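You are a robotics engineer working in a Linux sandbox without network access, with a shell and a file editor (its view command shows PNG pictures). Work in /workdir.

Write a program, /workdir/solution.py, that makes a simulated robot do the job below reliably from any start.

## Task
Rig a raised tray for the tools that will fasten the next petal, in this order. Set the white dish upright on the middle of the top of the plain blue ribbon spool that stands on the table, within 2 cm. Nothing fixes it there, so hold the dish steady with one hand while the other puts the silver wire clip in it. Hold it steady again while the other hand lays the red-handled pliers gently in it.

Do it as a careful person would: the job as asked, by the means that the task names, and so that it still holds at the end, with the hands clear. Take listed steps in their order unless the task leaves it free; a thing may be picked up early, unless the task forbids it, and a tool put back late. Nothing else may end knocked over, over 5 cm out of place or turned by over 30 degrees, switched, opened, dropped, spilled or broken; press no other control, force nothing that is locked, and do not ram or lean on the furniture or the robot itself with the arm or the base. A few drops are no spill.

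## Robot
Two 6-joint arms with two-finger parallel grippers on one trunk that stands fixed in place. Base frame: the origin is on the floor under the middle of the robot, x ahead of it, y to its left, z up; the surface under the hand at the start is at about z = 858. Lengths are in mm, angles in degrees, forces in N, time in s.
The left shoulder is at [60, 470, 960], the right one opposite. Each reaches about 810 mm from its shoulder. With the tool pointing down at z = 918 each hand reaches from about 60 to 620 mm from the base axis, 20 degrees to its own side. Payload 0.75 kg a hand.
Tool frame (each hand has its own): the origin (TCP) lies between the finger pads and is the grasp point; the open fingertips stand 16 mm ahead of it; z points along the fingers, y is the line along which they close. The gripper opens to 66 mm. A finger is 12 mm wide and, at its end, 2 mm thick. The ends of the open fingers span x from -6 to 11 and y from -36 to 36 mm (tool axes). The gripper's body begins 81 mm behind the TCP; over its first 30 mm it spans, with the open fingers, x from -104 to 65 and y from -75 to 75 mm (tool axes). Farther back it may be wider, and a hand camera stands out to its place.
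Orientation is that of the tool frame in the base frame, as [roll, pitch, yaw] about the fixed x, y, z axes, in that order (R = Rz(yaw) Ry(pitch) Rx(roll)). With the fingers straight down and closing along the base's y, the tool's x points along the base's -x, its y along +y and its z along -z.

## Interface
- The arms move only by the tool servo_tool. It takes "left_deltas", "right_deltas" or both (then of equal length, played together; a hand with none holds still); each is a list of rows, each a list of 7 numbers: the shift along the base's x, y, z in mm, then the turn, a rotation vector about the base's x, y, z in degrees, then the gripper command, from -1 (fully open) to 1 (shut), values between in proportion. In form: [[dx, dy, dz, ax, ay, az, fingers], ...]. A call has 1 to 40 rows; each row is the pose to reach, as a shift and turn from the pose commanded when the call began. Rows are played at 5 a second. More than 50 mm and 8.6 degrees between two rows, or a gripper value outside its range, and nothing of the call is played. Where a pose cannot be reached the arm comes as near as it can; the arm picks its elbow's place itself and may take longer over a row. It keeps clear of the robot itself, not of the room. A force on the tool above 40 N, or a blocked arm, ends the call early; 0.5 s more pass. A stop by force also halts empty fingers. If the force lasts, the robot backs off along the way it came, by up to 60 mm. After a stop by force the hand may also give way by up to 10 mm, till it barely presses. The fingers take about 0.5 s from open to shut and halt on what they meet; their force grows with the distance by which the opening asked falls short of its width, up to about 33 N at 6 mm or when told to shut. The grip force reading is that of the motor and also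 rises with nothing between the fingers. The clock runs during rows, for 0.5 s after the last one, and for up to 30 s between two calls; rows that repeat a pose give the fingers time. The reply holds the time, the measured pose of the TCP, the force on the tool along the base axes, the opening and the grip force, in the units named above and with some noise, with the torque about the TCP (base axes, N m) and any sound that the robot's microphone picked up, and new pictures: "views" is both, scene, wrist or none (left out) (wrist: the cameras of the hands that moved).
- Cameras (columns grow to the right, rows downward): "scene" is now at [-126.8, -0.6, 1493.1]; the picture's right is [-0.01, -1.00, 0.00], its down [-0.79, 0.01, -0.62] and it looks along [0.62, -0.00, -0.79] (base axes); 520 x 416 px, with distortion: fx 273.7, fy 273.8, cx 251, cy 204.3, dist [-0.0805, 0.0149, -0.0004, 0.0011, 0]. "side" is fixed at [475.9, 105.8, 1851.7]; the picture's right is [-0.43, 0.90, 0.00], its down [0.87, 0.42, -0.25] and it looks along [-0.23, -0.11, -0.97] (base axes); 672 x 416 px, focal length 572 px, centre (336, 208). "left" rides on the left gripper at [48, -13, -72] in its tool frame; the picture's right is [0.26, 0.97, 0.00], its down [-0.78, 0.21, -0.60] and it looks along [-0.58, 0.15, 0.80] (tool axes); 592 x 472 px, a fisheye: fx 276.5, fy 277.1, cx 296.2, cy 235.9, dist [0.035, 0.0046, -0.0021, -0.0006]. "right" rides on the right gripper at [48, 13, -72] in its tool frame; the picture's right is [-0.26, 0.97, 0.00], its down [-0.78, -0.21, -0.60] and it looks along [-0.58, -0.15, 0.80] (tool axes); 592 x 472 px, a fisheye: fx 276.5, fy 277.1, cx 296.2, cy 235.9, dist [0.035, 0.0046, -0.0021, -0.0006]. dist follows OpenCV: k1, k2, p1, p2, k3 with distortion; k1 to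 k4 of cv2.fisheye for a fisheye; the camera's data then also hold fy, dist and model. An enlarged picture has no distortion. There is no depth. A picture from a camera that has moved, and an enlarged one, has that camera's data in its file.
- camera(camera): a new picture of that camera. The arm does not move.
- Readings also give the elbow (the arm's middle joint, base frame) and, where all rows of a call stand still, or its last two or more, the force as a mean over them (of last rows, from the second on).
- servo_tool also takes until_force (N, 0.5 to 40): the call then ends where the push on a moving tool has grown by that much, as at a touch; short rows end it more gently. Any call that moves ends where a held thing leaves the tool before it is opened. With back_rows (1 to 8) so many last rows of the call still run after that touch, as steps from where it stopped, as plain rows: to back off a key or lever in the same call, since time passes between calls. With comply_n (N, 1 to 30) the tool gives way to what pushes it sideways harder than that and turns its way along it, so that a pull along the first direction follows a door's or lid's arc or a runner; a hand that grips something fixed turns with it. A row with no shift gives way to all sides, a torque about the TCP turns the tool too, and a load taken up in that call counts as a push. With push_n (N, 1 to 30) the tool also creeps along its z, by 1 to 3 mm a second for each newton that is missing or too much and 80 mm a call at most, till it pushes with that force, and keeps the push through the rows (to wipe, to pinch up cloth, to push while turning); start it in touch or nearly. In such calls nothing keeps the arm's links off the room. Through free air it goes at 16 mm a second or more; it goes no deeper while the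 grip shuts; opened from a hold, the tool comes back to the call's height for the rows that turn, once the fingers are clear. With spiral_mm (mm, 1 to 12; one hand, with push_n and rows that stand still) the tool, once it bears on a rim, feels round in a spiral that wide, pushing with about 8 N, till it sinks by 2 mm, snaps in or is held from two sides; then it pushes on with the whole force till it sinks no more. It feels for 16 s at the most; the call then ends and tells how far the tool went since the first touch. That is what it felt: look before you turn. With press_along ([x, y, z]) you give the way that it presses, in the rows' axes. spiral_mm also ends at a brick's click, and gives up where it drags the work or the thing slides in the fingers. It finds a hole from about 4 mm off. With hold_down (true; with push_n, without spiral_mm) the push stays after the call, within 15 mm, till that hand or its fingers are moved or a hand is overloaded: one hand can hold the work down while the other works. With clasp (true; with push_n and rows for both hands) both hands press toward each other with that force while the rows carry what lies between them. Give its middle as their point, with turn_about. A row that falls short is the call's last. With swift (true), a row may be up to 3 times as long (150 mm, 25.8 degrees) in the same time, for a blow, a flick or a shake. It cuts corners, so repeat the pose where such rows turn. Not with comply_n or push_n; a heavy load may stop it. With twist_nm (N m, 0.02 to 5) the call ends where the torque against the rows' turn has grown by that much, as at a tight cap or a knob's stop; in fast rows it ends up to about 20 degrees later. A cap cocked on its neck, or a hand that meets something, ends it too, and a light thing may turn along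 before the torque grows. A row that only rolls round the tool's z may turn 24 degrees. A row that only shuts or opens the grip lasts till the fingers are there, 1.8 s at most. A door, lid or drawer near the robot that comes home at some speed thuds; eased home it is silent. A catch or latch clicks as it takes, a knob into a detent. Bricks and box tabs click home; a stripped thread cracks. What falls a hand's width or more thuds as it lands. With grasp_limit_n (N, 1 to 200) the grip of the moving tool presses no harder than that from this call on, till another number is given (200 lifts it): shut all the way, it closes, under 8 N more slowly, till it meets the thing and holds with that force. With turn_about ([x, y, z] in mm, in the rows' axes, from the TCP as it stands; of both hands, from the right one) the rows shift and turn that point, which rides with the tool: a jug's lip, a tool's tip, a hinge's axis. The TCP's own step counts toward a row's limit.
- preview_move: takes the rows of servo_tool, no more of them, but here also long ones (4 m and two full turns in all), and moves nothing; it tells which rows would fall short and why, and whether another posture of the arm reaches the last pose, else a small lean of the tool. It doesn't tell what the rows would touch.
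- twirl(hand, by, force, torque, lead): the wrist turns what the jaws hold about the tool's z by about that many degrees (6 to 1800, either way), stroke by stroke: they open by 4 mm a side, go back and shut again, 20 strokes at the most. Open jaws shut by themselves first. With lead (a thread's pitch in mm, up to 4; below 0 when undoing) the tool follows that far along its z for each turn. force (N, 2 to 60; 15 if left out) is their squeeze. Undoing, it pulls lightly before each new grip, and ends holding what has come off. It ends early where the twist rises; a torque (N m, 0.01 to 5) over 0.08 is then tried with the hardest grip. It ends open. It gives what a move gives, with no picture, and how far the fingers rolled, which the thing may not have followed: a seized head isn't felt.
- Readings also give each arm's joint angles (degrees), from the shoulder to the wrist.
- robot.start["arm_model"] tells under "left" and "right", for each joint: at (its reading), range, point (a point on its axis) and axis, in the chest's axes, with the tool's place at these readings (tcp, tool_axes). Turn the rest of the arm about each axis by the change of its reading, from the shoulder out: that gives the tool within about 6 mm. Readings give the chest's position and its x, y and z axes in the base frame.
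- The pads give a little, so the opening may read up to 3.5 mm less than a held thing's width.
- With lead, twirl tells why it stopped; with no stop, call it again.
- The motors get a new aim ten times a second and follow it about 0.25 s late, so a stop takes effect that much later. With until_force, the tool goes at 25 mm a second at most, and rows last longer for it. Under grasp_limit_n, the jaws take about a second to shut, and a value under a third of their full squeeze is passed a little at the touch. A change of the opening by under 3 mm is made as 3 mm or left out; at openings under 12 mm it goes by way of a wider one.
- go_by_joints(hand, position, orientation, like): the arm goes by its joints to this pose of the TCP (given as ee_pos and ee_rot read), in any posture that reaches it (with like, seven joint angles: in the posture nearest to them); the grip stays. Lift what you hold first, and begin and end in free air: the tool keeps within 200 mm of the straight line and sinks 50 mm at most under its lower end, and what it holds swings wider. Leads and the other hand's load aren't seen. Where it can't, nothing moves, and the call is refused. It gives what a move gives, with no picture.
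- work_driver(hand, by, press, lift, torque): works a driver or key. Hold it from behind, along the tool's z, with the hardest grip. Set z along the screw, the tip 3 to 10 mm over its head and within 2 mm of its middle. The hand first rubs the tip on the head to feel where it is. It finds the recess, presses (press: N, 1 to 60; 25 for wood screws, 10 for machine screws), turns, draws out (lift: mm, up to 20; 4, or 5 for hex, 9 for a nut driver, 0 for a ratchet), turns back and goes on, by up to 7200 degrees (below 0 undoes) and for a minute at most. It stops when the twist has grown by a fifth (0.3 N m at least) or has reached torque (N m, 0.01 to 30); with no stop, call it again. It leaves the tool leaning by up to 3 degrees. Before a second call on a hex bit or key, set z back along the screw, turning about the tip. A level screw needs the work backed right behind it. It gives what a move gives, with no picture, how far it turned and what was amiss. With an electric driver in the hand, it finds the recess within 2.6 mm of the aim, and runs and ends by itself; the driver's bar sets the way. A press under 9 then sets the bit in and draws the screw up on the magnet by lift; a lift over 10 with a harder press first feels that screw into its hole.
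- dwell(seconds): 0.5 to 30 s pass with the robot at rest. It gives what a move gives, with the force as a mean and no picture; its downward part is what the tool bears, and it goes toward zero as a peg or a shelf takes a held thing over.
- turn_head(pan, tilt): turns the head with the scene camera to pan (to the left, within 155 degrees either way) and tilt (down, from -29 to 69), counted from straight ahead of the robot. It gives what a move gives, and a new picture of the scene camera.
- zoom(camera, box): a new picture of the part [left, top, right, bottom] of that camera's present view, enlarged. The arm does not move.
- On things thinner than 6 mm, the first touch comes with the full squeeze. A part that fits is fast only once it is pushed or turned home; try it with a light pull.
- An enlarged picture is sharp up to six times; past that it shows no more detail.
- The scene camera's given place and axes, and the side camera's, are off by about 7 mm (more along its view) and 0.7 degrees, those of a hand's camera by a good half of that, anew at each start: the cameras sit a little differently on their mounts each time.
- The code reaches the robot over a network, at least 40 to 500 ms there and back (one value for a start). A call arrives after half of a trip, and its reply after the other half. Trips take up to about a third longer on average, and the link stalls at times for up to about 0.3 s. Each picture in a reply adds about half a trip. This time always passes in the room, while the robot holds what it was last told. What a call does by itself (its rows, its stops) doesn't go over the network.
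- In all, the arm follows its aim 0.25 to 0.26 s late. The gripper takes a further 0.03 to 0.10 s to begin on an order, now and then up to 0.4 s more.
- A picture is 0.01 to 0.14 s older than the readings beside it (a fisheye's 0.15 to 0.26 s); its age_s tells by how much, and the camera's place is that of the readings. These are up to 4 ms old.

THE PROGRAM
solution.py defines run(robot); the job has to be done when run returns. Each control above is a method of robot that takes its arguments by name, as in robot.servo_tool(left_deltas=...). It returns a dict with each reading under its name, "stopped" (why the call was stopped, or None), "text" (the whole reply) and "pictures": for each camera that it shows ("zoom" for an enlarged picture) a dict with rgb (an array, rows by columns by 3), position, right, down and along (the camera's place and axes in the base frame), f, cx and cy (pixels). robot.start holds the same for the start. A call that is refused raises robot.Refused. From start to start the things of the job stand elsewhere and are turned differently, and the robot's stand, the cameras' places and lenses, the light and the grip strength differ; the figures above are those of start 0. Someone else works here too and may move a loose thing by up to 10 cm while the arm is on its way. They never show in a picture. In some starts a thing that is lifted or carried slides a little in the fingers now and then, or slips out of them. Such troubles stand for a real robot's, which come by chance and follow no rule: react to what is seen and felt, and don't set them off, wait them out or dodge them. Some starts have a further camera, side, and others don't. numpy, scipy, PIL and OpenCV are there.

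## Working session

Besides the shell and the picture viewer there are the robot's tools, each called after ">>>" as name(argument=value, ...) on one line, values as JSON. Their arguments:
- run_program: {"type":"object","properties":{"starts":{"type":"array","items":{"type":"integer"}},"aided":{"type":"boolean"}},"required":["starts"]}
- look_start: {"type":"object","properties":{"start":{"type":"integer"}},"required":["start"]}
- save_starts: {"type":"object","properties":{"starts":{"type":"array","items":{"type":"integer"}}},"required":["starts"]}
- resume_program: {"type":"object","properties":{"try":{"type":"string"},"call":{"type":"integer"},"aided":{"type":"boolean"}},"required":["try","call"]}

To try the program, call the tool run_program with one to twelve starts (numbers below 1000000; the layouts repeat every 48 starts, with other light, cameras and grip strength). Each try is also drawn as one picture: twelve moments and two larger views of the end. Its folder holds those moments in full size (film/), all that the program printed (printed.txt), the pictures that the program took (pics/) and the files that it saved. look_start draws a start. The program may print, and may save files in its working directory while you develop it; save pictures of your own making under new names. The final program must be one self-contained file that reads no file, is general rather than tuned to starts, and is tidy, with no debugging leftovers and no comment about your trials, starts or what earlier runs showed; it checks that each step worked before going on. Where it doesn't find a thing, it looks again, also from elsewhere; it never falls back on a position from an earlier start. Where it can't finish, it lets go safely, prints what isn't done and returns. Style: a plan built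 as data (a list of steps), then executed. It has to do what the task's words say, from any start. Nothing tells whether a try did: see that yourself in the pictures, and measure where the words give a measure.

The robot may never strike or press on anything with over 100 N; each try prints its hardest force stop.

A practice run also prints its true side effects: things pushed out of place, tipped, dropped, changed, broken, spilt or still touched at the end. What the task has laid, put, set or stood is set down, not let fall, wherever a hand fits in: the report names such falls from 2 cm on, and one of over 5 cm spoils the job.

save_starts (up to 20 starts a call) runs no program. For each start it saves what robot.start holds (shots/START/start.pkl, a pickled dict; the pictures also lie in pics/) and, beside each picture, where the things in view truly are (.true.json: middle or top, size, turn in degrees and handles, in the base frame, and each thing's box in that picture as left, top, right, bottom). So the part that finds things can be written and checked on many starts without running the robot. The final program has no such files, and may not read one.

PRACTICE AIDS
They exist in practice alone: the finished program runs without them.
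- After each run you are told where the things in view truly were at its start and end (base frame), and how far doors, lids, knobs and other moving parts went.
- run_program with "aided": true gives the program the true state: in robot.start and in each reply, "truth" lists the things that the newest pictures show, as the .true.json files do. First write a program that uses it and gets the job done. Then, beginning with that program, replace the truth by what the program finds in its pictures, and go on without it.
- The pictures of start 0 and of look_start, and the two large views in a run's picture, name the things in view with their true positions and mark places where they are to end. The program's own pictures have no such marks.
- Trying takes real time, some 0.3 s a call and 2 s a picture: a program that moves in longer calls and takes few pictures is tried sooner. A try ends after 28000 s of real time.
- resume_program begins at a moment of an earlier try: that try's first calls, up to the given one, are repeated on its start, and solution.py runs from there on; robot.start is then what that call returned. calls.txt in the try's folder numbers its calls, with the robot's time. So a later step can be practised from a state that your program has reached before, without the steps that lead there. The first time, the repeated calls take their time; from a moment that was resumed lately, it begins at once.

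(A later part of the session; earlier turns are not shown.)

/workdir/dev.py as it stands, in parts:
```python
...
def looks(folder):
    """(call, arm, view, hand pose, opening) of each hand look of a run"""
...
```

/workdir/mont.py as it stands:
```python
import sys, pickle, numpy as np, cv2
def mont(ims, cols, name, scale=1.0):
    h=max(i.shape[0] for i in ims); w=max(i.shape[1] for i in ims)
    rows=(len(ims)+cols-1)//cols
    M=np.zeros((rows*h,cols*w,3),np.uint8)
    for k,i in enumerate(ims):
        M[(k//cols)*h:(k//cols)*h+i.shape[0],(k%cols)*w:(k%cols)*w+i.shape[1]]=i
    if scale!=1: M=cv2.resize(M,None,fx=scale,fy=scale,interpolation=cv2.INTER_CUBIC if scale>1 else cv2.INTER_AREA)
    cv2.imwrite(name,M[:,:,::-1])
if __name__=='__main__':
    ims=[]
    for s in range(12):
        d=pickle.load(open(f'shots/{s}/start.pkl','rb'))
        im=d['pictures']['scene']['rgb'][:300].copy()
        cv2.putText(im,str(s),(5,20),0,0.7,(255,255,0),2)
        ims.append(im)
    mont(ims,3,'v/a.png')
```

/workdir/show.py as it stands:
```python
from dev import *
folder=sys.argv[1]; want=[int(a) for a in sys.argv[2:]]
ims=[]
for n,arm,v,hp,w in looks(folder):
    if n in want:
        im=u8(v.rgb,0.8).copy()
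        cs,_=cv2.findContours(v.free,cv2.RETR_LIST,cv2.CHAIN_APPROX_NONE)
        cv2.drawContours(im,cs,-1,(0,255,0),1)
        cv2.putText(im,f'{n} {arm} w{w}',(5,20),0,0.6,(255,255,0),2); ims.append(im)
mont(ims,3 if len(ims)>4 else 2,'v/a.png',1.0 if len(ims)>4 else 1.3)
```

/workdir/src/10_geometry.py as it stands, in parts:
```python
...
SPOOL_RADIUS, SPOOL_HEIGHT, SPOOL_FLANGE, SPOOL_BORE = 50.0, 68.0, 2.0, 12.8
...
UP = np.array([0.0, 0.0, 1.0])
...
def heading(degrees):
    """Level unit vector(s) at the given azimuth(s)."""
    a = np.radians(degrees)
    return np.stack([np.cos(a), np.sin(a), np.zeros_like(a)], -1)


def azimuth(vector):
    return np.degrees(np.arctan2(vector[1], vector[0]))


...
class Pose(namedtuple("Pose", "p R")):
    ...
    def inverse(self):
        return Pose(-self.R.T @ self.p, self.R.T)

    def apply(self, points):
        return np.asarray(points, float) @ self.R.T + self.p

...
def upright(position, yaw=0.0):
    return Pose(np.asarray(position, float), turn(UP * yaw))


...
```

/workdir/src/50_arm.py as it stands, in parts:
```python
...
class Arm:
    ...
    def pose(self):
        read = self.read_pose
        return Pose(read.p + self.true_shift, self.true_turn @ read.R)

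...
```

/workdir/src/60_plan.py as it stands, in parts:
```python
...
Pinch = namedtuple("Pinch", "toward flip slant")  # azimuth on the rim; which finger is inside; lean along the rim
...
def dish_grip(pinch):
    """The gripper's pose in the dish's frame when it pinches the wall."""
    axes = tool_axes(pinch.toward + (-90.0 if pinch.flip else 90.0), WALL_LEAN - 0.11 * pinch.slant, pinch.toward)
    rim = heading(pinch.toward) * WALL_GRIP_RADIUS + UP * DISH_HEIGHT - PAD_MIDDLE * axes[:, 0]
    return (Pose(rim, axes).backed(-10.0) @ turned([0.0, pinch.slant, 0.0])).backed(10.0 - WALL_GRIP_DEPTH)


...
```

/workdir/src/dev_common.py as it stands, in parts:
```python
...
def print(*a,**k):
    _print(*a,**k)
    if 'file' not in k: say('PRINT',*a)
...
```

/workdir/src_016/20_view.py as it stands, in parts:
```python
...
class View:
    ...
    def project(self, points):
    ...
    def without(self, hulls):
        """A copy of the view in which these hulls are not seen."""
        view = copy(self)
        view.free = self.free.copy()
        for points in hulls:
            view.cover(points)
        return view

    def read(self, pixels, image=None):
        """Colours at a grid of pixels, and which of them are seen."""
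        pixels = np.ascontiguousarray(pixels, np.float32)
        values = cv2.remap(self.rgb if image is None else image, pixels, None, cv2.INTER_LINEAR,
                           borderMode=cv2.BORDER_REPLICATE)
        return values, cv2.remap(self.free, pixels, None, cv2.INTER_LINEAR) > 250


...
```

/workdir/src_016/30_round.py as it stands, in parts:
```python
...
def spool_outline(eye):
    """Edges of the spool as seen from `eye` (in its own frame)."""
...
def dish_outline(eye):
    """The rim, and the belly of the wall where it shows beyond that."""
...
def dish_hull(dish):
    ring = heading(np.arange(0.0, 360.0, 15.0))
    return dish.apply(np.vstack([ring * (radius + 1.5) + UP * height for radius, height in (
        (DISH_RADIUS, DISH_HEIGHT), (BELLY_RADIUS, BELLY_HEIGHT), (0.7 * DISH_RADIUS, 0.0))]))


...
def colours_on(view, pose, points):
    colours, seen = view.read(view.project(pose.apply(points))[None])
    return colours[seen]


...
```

View /workdir/v/b.png

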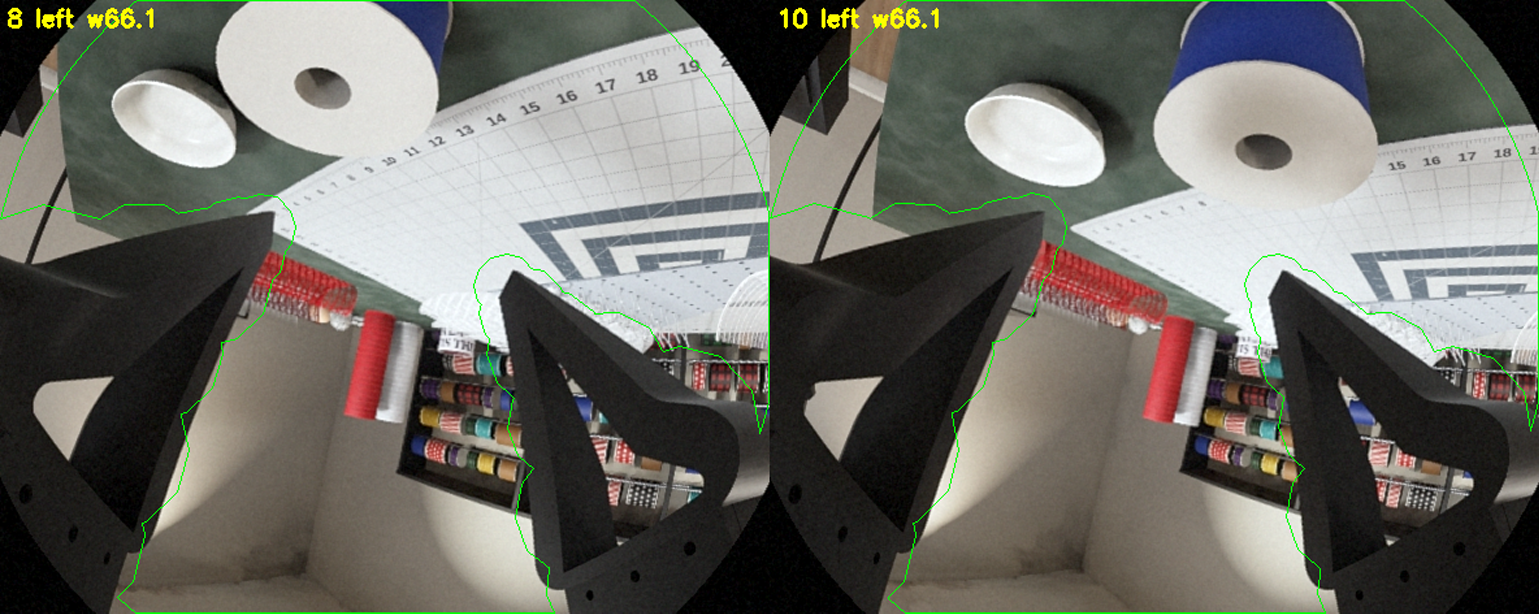

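View /workdir/v/a.png

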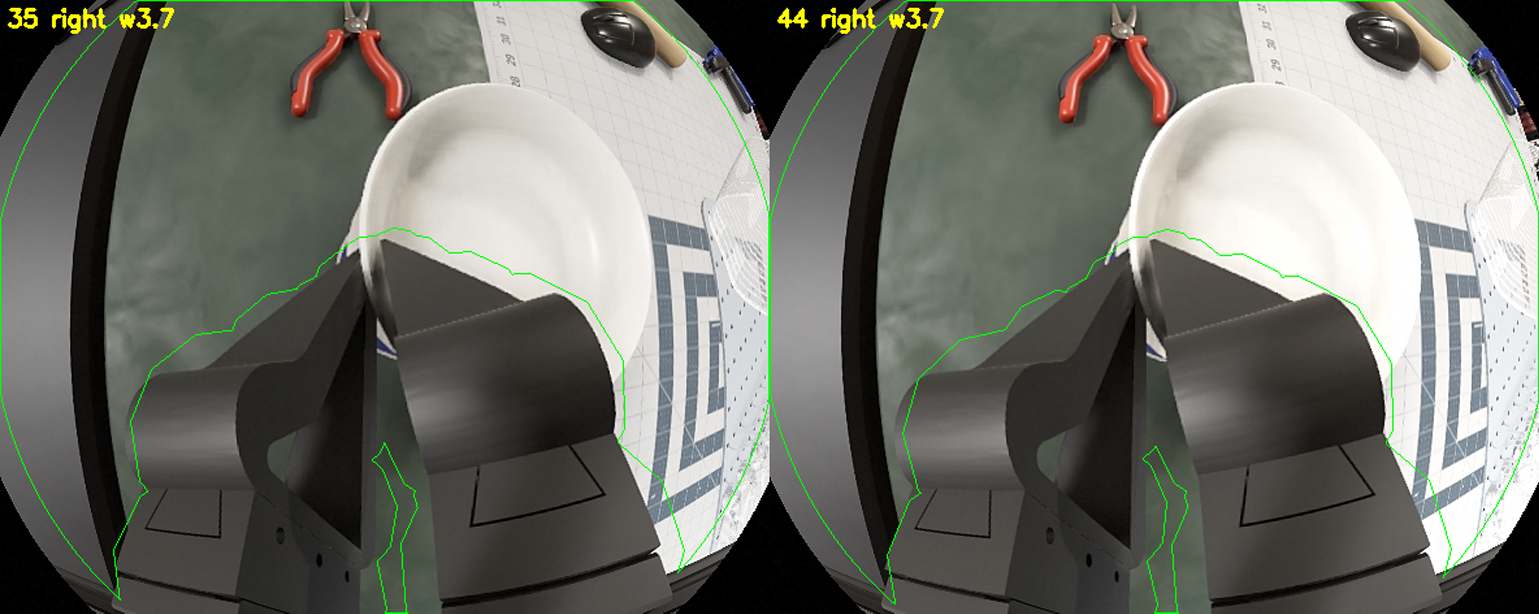

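```bash
cd /workdir && awk '$1>=62 && $1<=135' runs/017_start43/dev.txt | grep -v "outline\|TRUE [dsp]" | cut -c1-220; python3 show.py runs/017_start43 65 81 84 96 99 104
```

```text
 62   157     look left <[369.5  22.4 878.5] y11 t145.5> w 40.0
 62   157       match (<[379.   20.  863.5] y-174 t0.0>, 0.43)/0.47 (<[402.   20.  863.5] y180 t0.0>, 0.26)/-0.10 (<[356.   15.  863.5] y12 t0.0>, 0.23)/-0.14
 62   157     sight <[379.   20.  863.5] y-174 t0.0> shift [-14.5   1.1   1.4] miss [ 0.4 -1.7 -3.   0.2 -0.2  0.4] True
 65   164     feel left lim 12.0 drift [0.4 0.2] 0.0/4 1.8/6 1.8/6
 65   164     -> True
 66   167       TRUE clip (382.0, 4.0, 864.0) -175.0 1
 66   167     shut left 10.1 moved [ 0.3  0.  -0.3] force [-2.0, 2.4, 5.8]
 67   170       TRUE clip (384.0, 3.0, 891.0) -178.0 5
 67   170     move left by 32/0 to [370.2  23.  907.3] err [ 0.9 -1.3 -4.3] 0.4 ease 37 slack 132 w 9.8
 68   170     look left <[371.1  21.7 903. ] y11 t145.9> w 9.8
 68   170 > hold_dish
 68   170 > pinch_dish right (276.00, False, 0.00)
 69   171 STOPPED stopped in row 1 (left hand): the held thing left the tool; the commanded pose is now the measured one [[-2.6, 6.1, -1.8], [1.6, 0.6, 0.9]]
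 69   171       TRUE clip (406.0, -23.0, 860.0) -143.0 90
 69   171 PRINT Trouble: the right arm was stopped in row 1 (left hand): the held thing left the tool; the commanded pose is now the measured one.
 69   171 > let_go_safely
 70   174     move left by 40/0 to [370.9  21.5 944.8] err [ -2.    1.4 -16. ] 1.7 ease 49 slack 122 w 0.0
 70   174 > survey
 72   187     move left by 448/174 to [ 270.  430. 1088.] err [ 2.2 -1.6  2.8] 2.5 ease 48 slack 194 w 0.0
 77   188     follow_dish = <[377.7 -87.4 926.8] y0 t0.4> 
 77   188     follow_spool_under = <[380.  -91.8 858.2] y0 t0.4> 
 77   188   spool <[380.4 -91.8 858. ] y0 t0.0> dish <[378.5 -87.6 926. ] y0 t0.0> off 4.7 head [-4.1  0.7  5.1]
 77   188 > choose_way clip
 77   188       match (<[347.5 147.5 864.5] y-78 t0.0>, 0.75)
 77   188     fit_pliers = (<[344.5 147.8 864.5] y-80 t0.0>, 0.93) 
 77   188       match (<[394.  -18.  863.5] y-144 t0.0>, 0.41)/0.43 (<[417.   -4.  863.5] y-150 t0.0>, 0.24)/-0.04 (<[371.  -33.  863.5] y30 t0.0>, 0.23)/-0.15
 77   188     find_clip = <[394.  -18.  863.5] y-144 t0.0> 
 77   188     direct = Move(-15.1 left z=[0.46, 0.33, -0.83] f0 goal=<[378.5 -87.6 935.5] y-84 t12.0> [252.0, 0.0, 35.0]) 
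 77   188     detour = Move(-9.7 left z=[0.35, 0.33, -0.87] f0 goal=<[336.   34.  863.5] y180 t0.0> None) (9.4s)
 77   188 > take_tool clip
 80   216     move left by 480/147 to [393.5 -11.  944.5] err [-0.6  1.8  1.2] 2.0 ease 26 slack 43 w 65.7
 81   216     look left <[392.9  -9.2 945.7] y33 t151.7> w 65.7
 81   216       match (<[398.  -22.  863.5] y36 t0.0>, 0.41)/0.52 (<[421.   -6.  863.5] y-144 t0.0>, 0.24)/-0.12 (<[375.  -27.  863.5] y12 t0.0>, 0.19)/-0.14
 81   216     sight <[398.  -22.  863.5] y-144 t0.0> shift [-14.5   1.1   1.4] miss [ -0.3   7.4 -66.2   1.8   0.7   0. ] True
 83   221     move left by 37/2 to [397.5 -15.  909.5] err [-2.3  1.5  0.3] 0.5 ease 28 slack 51 w 39.6
 84   221     look left <[395.2 -13.5 909.8] y32 t151.3> w 39.6
 84   221       match (<[411.  -15.  863.5] y-156 t0.0>, 0.37)/0.04 (<[388.  -27.  863.5] y30 t0.0>, 0.30)/0.00 (<[419.    8.  863.5] y-108 t0.0>, 0.11)/-0.21
 84   221     sight <[398.  -22.  863.5] y-144 t0.0> shift [-14.5   1.1   1.4] miss [ -1.    2.5 -30.3   0.5   0.1   0.1] False
 84   221 PRINT Trouble: the left hand does not see the clip at the expected place.
 84   221 > let_go_safely
 84   221 > survey
 86   233     move left by 494/145 to [ 270.  430. 1088.] err [ 2.4 -3.2 -2. ] 2.2 ease 48 slack 200 w 39.6
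 91   234     follow_dish = <[377.8 -87.4 926.8] y0 t0.4> 
 91   234     follow_spool_under = <[379.6 -91.7 858.8] y-0 t0.4> 
 91   234   spool <[380.5 -91.8 858. ] y0 t0.0> dish <[378.5 -87.6 926. ] y0 t0.0> off 4.7 head [-4.1  0.7  5.1]
 91   234 > choose_way clip
 91   234       match (<[347.5 147.5 864.5] y-78 t0.0>, 0.75)
 91   234     fit_pliers = (<[344.4 147.8 864.5] y-80 t0.0>, 0.93) 
 91   234       match (<[394.  -18.  863.5] y-144 t0.0>, 0.40)/0.43 (<[417.   -5.  863.5] y-150 t0.0>, 0.24)/-0.01 (<[371.  -33.  863.5] y30 t0.0>, 0.23)/-0.15
 91   234     find_clip = <[394.  -18.  863.5] y-144 t0.0> 
 91   234     direct = Move(-16.6 left z=[0.56, 0.32, -0.76] f0 goal=<[378.5 -87.6 935.5] y-96 t12.0> [240.0, 0.0, 35.0]) 
 91   234     detour = Move(-10.7 left z=[0.46, 0.33, -0.83] f0 goal=<[336.   34.  863.5] y180 t0.0> None) (8.5s)
 91   234 > take_tool clip
 94   260     move left by 476/145 to [395.3  -9.4 944.7] err [1.9 0.7 5.5] 2.5 ease 26 slack 37 w 65.7
 95   260     look left <[397.2  -8.7 950.2] y31 t145.5> w 65.7
 95   260       match (<[399.  -23.  863.5] y36 t0.0>, 0.37)/0.47 (<[422.   -9.  863.5] y-150 t0.0>, 0.22)/-0.03 (<[376.  -26.  863.5] y6 t0.0>, 0.18)/-0.11
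 95   260     sight <[399.  -23.  863.5] y-144 t0.0> shift [-14.5   1.1   1.4] miss [  0.8   6.4 -70.5   2.    1.5   0.4] True
 97   266     move left by 41/3 to [400.3 -14.4 909.7] err [-3.6  2.  -0.1] 0.6 ease 26 slack 50 w 39.6
 98   266     look left <[396.7 -12.4 909.6] y31 t145.9> w 39.6
 98   266       match (<[399.  -21.  863.5] y42 t0.0>, 0.31)/0.48 (<[422.  -13.  863.5] y-156 t0.0>, 0.22)/-0.08 (<[376.  -21.  863.5] y-6 t0.0>, 0.12)/0.00
 98   266     sight <[399.  -21.  863.5] y-138 t0.0> shift [-14.5   1.1   1.4] miss [ -2.1   1.7 -29.9   0.5  -0.    6.3] True
 99   270     move left by 16/6 to [399.4 -12.3 893.6] err [-1.3  0.1 -4.6] 0.6 ease 37 slack 63 w 39.6
101   275     feel left lim 28.0 drift [ 0.9 -0.4] 0.0/-2 -0.2/10 -0.2/8
101   275     -> True
102   275     look left <[399.  -12.6 882.6] y37 t145.0> w 40.3
102   275       match (<[401.  -16.  863.5] y48 t0.0>, 0.29)/0.33 (<[424.  -16.  863.5] y180 t0.0>, 0.16)/-0.11 (<[421.    7.  863.5] y-132 t0.0>, 0.13)/-0.26
102   275     sight <[401.  -16.  863.5] y-132 t0.0> shift [-14.5   1.1  -5.2] miss [-5.  -2.5 -2.9 -0.8  0.2  5.7] True
103   278     move left by 28/6 to [400.5  -7.3 909.7] err [ 2.1 -1.5 -1.9] 0.9 ease 42 slack 69 w 39.6
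104   278     look left <[402.6  -8.8 907.8] y42 t145.8> w 39.6
104   278       match (<[415.  -10.  863.5] y-150 t0.0>, 0.33)/0.00 (<[392.  -22.  863.5] y24 t0.0>, 0.29)/0.00 (<[391.    1.  863.5] y-42 t0.0>, 0.11)/-0.14
104   278     sight <[401.  -16.  863.5] y-132 t0.0> shift [-14.5   1.1  -5.2] miss [  0.3  -2.6 -28.1  -0.5  -0.6   0.2] False
104   278 PRINT Trouble: the left hand does not see the clip at the expected place.
104   278 > let_go_safely
107   285     move left by 5/6 to [399.4 -12.3 911.7] err [-0.5 -1.8  7. ] 1.2 ease 33 slack 58 w 39.9
107   285 > survey
109   296     move left by 492/141 to [ 270.  430. 1088.] err [ 1.1 -1.4 -0.1] 1.7 ease 45 slack 195 w 39.9
114   297     follow_dish = <[377.7 -87.4 926.8] y0 t0.4> 
114   297     follow_spool_under = <[380.1 -91.7 858.2] y0 t0.4> 
114   297   spool <[380.4 -91.8 858. ] y0 t0.0> dish <[378.5 -87.6 926. ] y0 t0.0> off 4.7 head [-4.1  0.7  5.1]
114   297 > choose_way clip
114   297       match (<[347.5 147.5 864.5] y-78 t0.0>, 0.75)
114   297     fit_pliers = (<[344.4 147.8 864.5] y-80 t0.0>, 0.93) 
114   297       match (<[394.  -18.  863.5] y-144 t0.0>, 0.40)/0.43 (<[417.   -5.  863.5] y-150 t0.0>, 0.24)/-0.01 (<[371.  -33.  863.5] y30 t0.0>, 0.22)/-0.15
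114   297     find_clip = <[394.  -18.  863.5] y-144 t0.0> 
114   297     direct = Move(-18.4 left z=[0.56, 0.32, -0.76] f1 goal=<[378.5 -87.6 935.5] y-36 t24.0> [348.0, 1.0, 18.0]) 
114   297     detour = Move(-11.0 left z=[0.56, 0.32, -0.76] f1 goal=<[336.   34.  863.5] y180 t0.0> None) (8.4s)
114   297 > take_tool clip
116   320     move left by 479/55 to [400.1  -7.4 939.5] err [1.5 0.2 4.8] 1.8 ease 23 slack 37 w 65.9
117   320     look left <[401.6  -7.2 944.3] y-150 t141.3> w 65.9
117   320       match (<[395.  -23.  863.5] y36 t0.0>, 0.41)/0.45 (<[418.   -7.  863.5] y-144 t0.0>, 0.25)/-0.05 (<[372.  -37.  863.5] y30 t0.0>, 0.16)/-0.13
117   320     sight <[395.  -23.  863.5] y-144 t0.0> shift [-14.5   1.1  -5.2] miss [  3.5   3.9 -69.8   1.4  -1.   -0.4] True
119   325     move left by 40/2 to [401.1 -12.4 904.5] err [-1.2  0.6 -0.2] 0.4 ease 25 slack 47 w 39.9
120   325     look left <[399.9 -11.8 904.3] y-151 t139.6> w 39.9
120   325       match (<[397.  -22.  863.5] y36 t0.0>, 0.39)/0.41 (<[420.   -7.  863.5] y-150 t0.0>, 0.22)/-0.08 (<[374.  -36.  863.5] y30 t0.0>, 0.19)/-0.15
120   325     sight <[397.  -22.  863.5] y-144 t0.0> shift [-14.5   1.1  -5.2] miss [ -2.8   1.6 -29.8   0.3   0.3  -0.1] True
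121   328     move left by 16/0 to [403.1 -11.4 888.4] err [-0.1  0.8 -2.6] 0.2 ease 26 slack 49 w 39.9
123   333     feel left lim 28.0 drift [1.1 0. ] 0.0/5 5.1/9 5.1/7
123   333     -> True
124   333     look left <[404.1 -10.6 877.4] y-151 t139.2> w 40.0
124   333       match (<[395.  -23.  863.5] y36 t0.0>, 0.42)/0.50 (<[418.   -6.  863.5] y-144 t0.0>, 0.25)/-0.12 (<[372.  -37.  863.5] y30 t0.0>, 0.18)/-0.19
124   333     sight <[395.  -23.  863.5] y-144 t0.0> shift [-14.5   1.1  -8.5] miss [ 3.5 -0.3 -2.9 -0.4  0.4 -0.4] True
127   341     feel left lim 12.0 drift [ 0.2 -0.1] 0.0/5 0.0/8 0.0/7
127   341     -> True
128   344       TRUE clip (408.0, -26.0, 862.0) -137.0 72
128   344     shut left 8.5 moved [ 0.1 -0.1 -1.9] force [-4.3, 4.9, 6.1]
129   346       TRUE clip (410.0, -26.0, 884.0) -137.0 73
129   346     move left by 32/0 to [404.4  -9.9 904.8] err [  2.   -0.1 -10.1] 1.0 ease 25 slack 43 w 8.5
130   346     look left <[406.4 -10.  894.7] y-151 t140.2> w 8.5
130   346 > put_down left <[347.2  39.  874.5] y173 t139.7>
131   352       TRUE clip (346.0, 27.0, 896.0) -172.0 72
131   352     move left by 77/36 to [347.2  39.  902.5] err [-1.  -1.5  6.2] 1.3 ease 22 slack 41 w 8.5
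132   354       TRUE clip (347.0, 31.0, 875.0) -172.0 73
132   354     move left by 22/1 to [347.2  39.  886.5] err [-0.3  1.6  1.9] 0.5 ease 23 slack 43 w 8.5
133   357       TRUE clip (348.0, 31.0, 863.0) -172.0 73
134   359       TRUE clip (348.0, 31.0, 861.0) -172.0 73
135   362     feel left lim 30.0 drift [ 0.6 -0.4] 0.0/5 12.8/5 14.0/8 14.0/7
135   362     -> True
```

View /workdir/v/a.png

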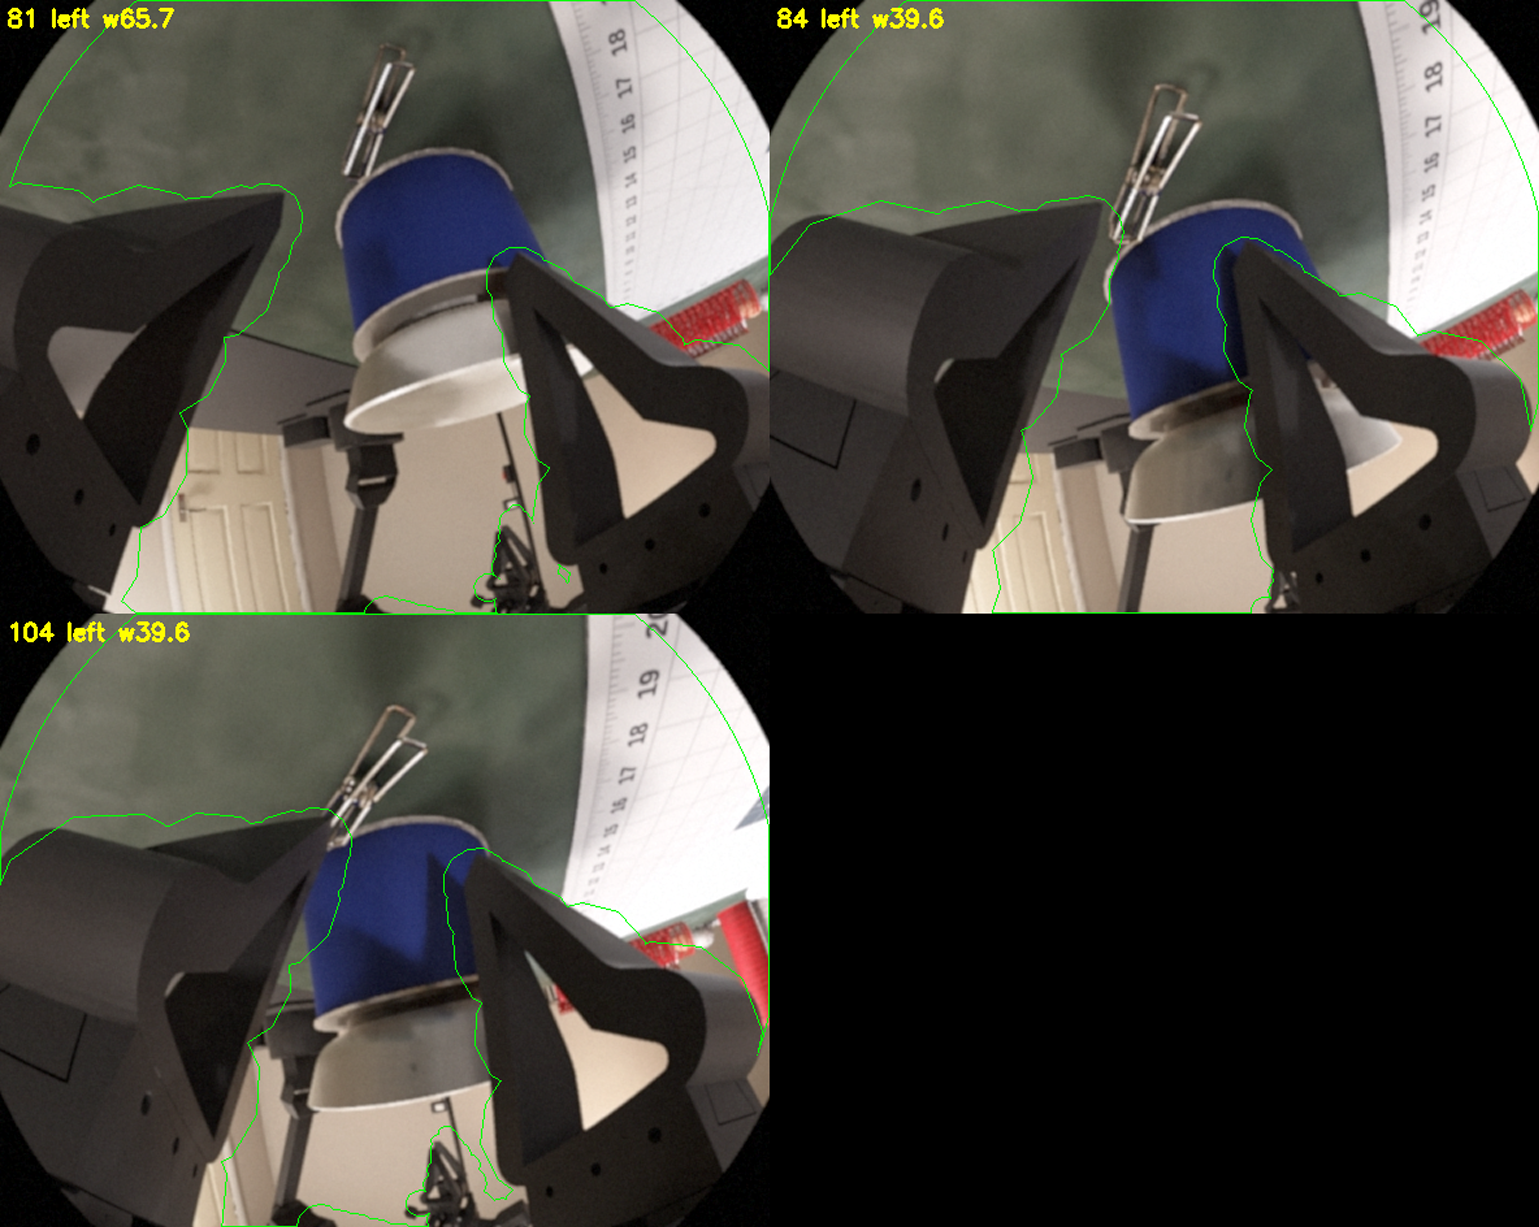

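```bash
cd /workdir && cat > an19.py <<'EOF'
from dev import *
L=looks('runs/017_start3')
for name in ('left','right'):
    n,arm,v,hp,w=[l for l in L if l[1]==name and l[4]<5][0]
    cam=hp.inverse()@v.pose
    for flip,slant in product((False,True),(-18.,0.,9.,18.,26.,35.)):
        o=''
        for rise in (22.,12.):
            dish=upright([0,0,68+rise]); hand=dish@dish_grip(Pinch(0.,flip,slant))
            u=copy(v); u.pose=hand@cam
            share0=u.read(u.project(dish.apply(dish_outline(dish.inverse().apply(u.pose.p))[:,0]))[None])[1].mean()
            u=u.without([dish_hull(dish)])
            e=spool_outline(u.pose.p); seen=u.read(u.project(e[:,0])[None])[1]
            facing = azimuth(u.pose.p) + np.arange(-45.0, 46.0, 9.0)
            wall = np.concatenate([heading(facing) * (SPOOL_RADIUS - 2.0) + UP * z for z in (16.0, 26.0, 36.0)])
            o+=' | dish %.2f spool %.2f wall %d'%(share0,seen.mean(),len(colours_on(u,upright([0,0,0]),wall)))
        print(name,flip,slant,o)
EOF
python3 an19.py; grep -h "plan_dish" runs/01[4-7]*/dev.txt | sed 's/.*Move(\([-0-9.]*\) \([a-z]*\).*> \(\[.*\]\).*/\1 \2 \3/' | sort | uniq -c
```

```text
left False -18.0  | dish 0.58 spool 0.37 wall 33 | dish 0.58 spool 0.37 wall 33
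left False 0.0  | dish 0.54 spool 0.38 wall 33 | dish 0.54 spool 0.36 wall 33
left False 9.0  | dish 0.51 spool 0.34 wall 31 | dish 0.51 spool 0.32 wall 29
left False 18.0  | dish 0.49 spool 0.25 wall 22 | dish 0.49 spool 0.22 wall 21
left False 26.0  | dish 0.46 spool 0.17 wall 15 | dish 0.46 spool 0.16 wall 15
left False 35.0  | dish 0.42 spool 0.08 wall 6 | dish 0.42 spool 0.08 wall 6
left True -18.0  | dish 0.55 spool 0.36 wall 33 | dish 0.55 spool 0.34 wall 33
left True 0.0  | dish 0.61 spool 0.35 wall 33 | dish 0.61 spool 0.33 wall 33
left True 9.0  | dish 0.59 spool 0.30 wall 29 | dish 0.59 spool 0.28 wall 28
left True 18.0  | dish 0.57 spool 0.21 wall 21 | dish 0.57 spool 0.20 wall 20
left True 26.0  | dish 0.58 spool 0.12 wall 12 | dish 0.58 spool 0.11 wall 12
left True 35.0  | dish 0.58 spool 0.01 wall 0 | dish 0.58 spool 0.01 wall 1
right False -18.0  | dish 0.69 spool 0.43 wall 33 | dish 0.69 spool 0.41 wall 33
right False 0.0  | dish 0.67 spool 0.36 wall 33 | dish 0.67 spool 0.34 wall 33
right False 9.0  | dish 0.62 spool 0.30 wall 31 | dish 0.62 spool 0.29 wall 30
right False 18.0  | dish 0.63 spool 0.21 wall 23 | dish 0.63 spool 0.20 wall 22
right False 26.0  | dish 0.64 spool 0.12 wall 14 | dish 0.64 spool 0.10 wall 13
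right False 35.0  | dish 0.66 spool 0.00 wall 1 | dish 0.66 spool 0.00 wall 0
right True -18.0  | dish 0.61 spool 0.49 wall 33 | dish 0.61 spool 0.45 wall 33
right True 0.0  | dish 0.55 spool 0.41 wall 33 | dish 0.55 spool 0.39 wall 33
right True 9.0  | dish 0.53 spool 0.37 wall 33 | dish 0.53 spool 0.35 wall 33
right True 18.0  | dish 0.51 spool 0.32 wall 28 | dish 0.51 spool 0.29 wall 26
right True 26.0  | dish 0.48 spool 0.23 wall 21 | dish 0.48 spool 0.23 wall 20
right True 35.0  | dish 0.45 spool 0.16 wall 12 | dish 0.45 spool 0.13 wall 12
      1 -2.0 right [240.0, 0.0, 0.0]
      2 -2.0 right [264.0, 0.0, 0.0]
      2 -2.0 right [276.0, 0.0, 0.0]
      1 -2.1 right [264.0, 0.0, 0.0]
      1 -2.1 right [276.0, 0.0, 0.0]
      1 -2.3 right [264.0, 0.0, 0.0]
      1 -2.3 right [276.0, 0.0, 0.0]
      1 -2.4 right [264.0, 0.0, 0.0]
      2 -2.4 right [276.0, 0.0, 0.0]
      2 -2.5 right [276.0, 0.0, 0.0]
      1 -2.6 right [264.0, 0.0, 0.0]
      2 -2.7 right [264.0, 0.0, 0.0]
      1 -2.8 right [252.0, 0.0, 0.0]
      1 -2.8 right [264.0, 0.0, 0.0]
     11 -2.9 left [180.0, 0.0, 0.0]
      1 -3.0 right [264.0, 0.0, 0.0]
      1 -4.3 left [84.0, 0.0, 18.0]
      2 -4.4 right [216.0, 0.0, 35.0]
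      1 -4.5 right [216.0, 0.0, 35.0]
      1 -4.6 right [216.0, 0.0, 35.0]
```

```bash
cd /workdir && cat > an20.py <<'EOF'
import re,glob,numpy as np,sys
for f in sorted(glob.glob('runs/0[1-9]*/dev.txt')):
    T={}; ctx=''; 
    for l in open(f):
        m=re.match(r' *(\d+) +(\d+) (.*)',l)
        if not m: continue
        n,t,x=int(m[1]),int(m[2]),m[3].strip()
        if x.startswith('> '): ctx=x[:40]
        m=re.match(r'TRUE (\w+) \((.*)\) (\S+) (\S+)',x)
        if m:
            p=np.array(eval(m[2])); k=m[1]
            if k in T:
                q=T[k]
                if np.hypot(*(p-q)[:2])>14 and abs(p[2]-q[2])<2 and p[2]<895 and (k=='spool' or p[2]<877): print(f[5:-8],n,t,k,q,p,'%.0f'%np.hypot(*(p-q)[:2]),ctx)
            T[k]=p
EOF
python3 an20.py
```

```text
011_start0 22 60 dish [ 377. -199.  875.] [ 316. -228.  875.] 68 > pinch_dish right (276.00, False, 0.00)
011_start0 453 978 pliers [368. 282. 864.] [376. 267. 864.] 17 > take_tool pliers
011_start22 131 287 clip [318.  16. 863.] [334.  21. 864.] 17 > pinch_dish left (180.00, False, 0.00)
011_start22 445 894 spool [434. 134. 892.] [439. 153. 892.] 20 > set_dish
013_start0 20 56 dish [ 377. -199.  875.] [ 388. -248.  875.] 50 > pinch_dish right (276.00, False, 0.00)
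017_start40 20 53 dish [ 388. -332.  875.] [ 354. -272.  875.] 69 > pinch_dish right (264.00, False, 0.00)
017_start40 21 53 dish [ 354. -272.  875.] [ 346. -257.  875.] 17 > pinch_dish right (264.00, False, 0.00)
```

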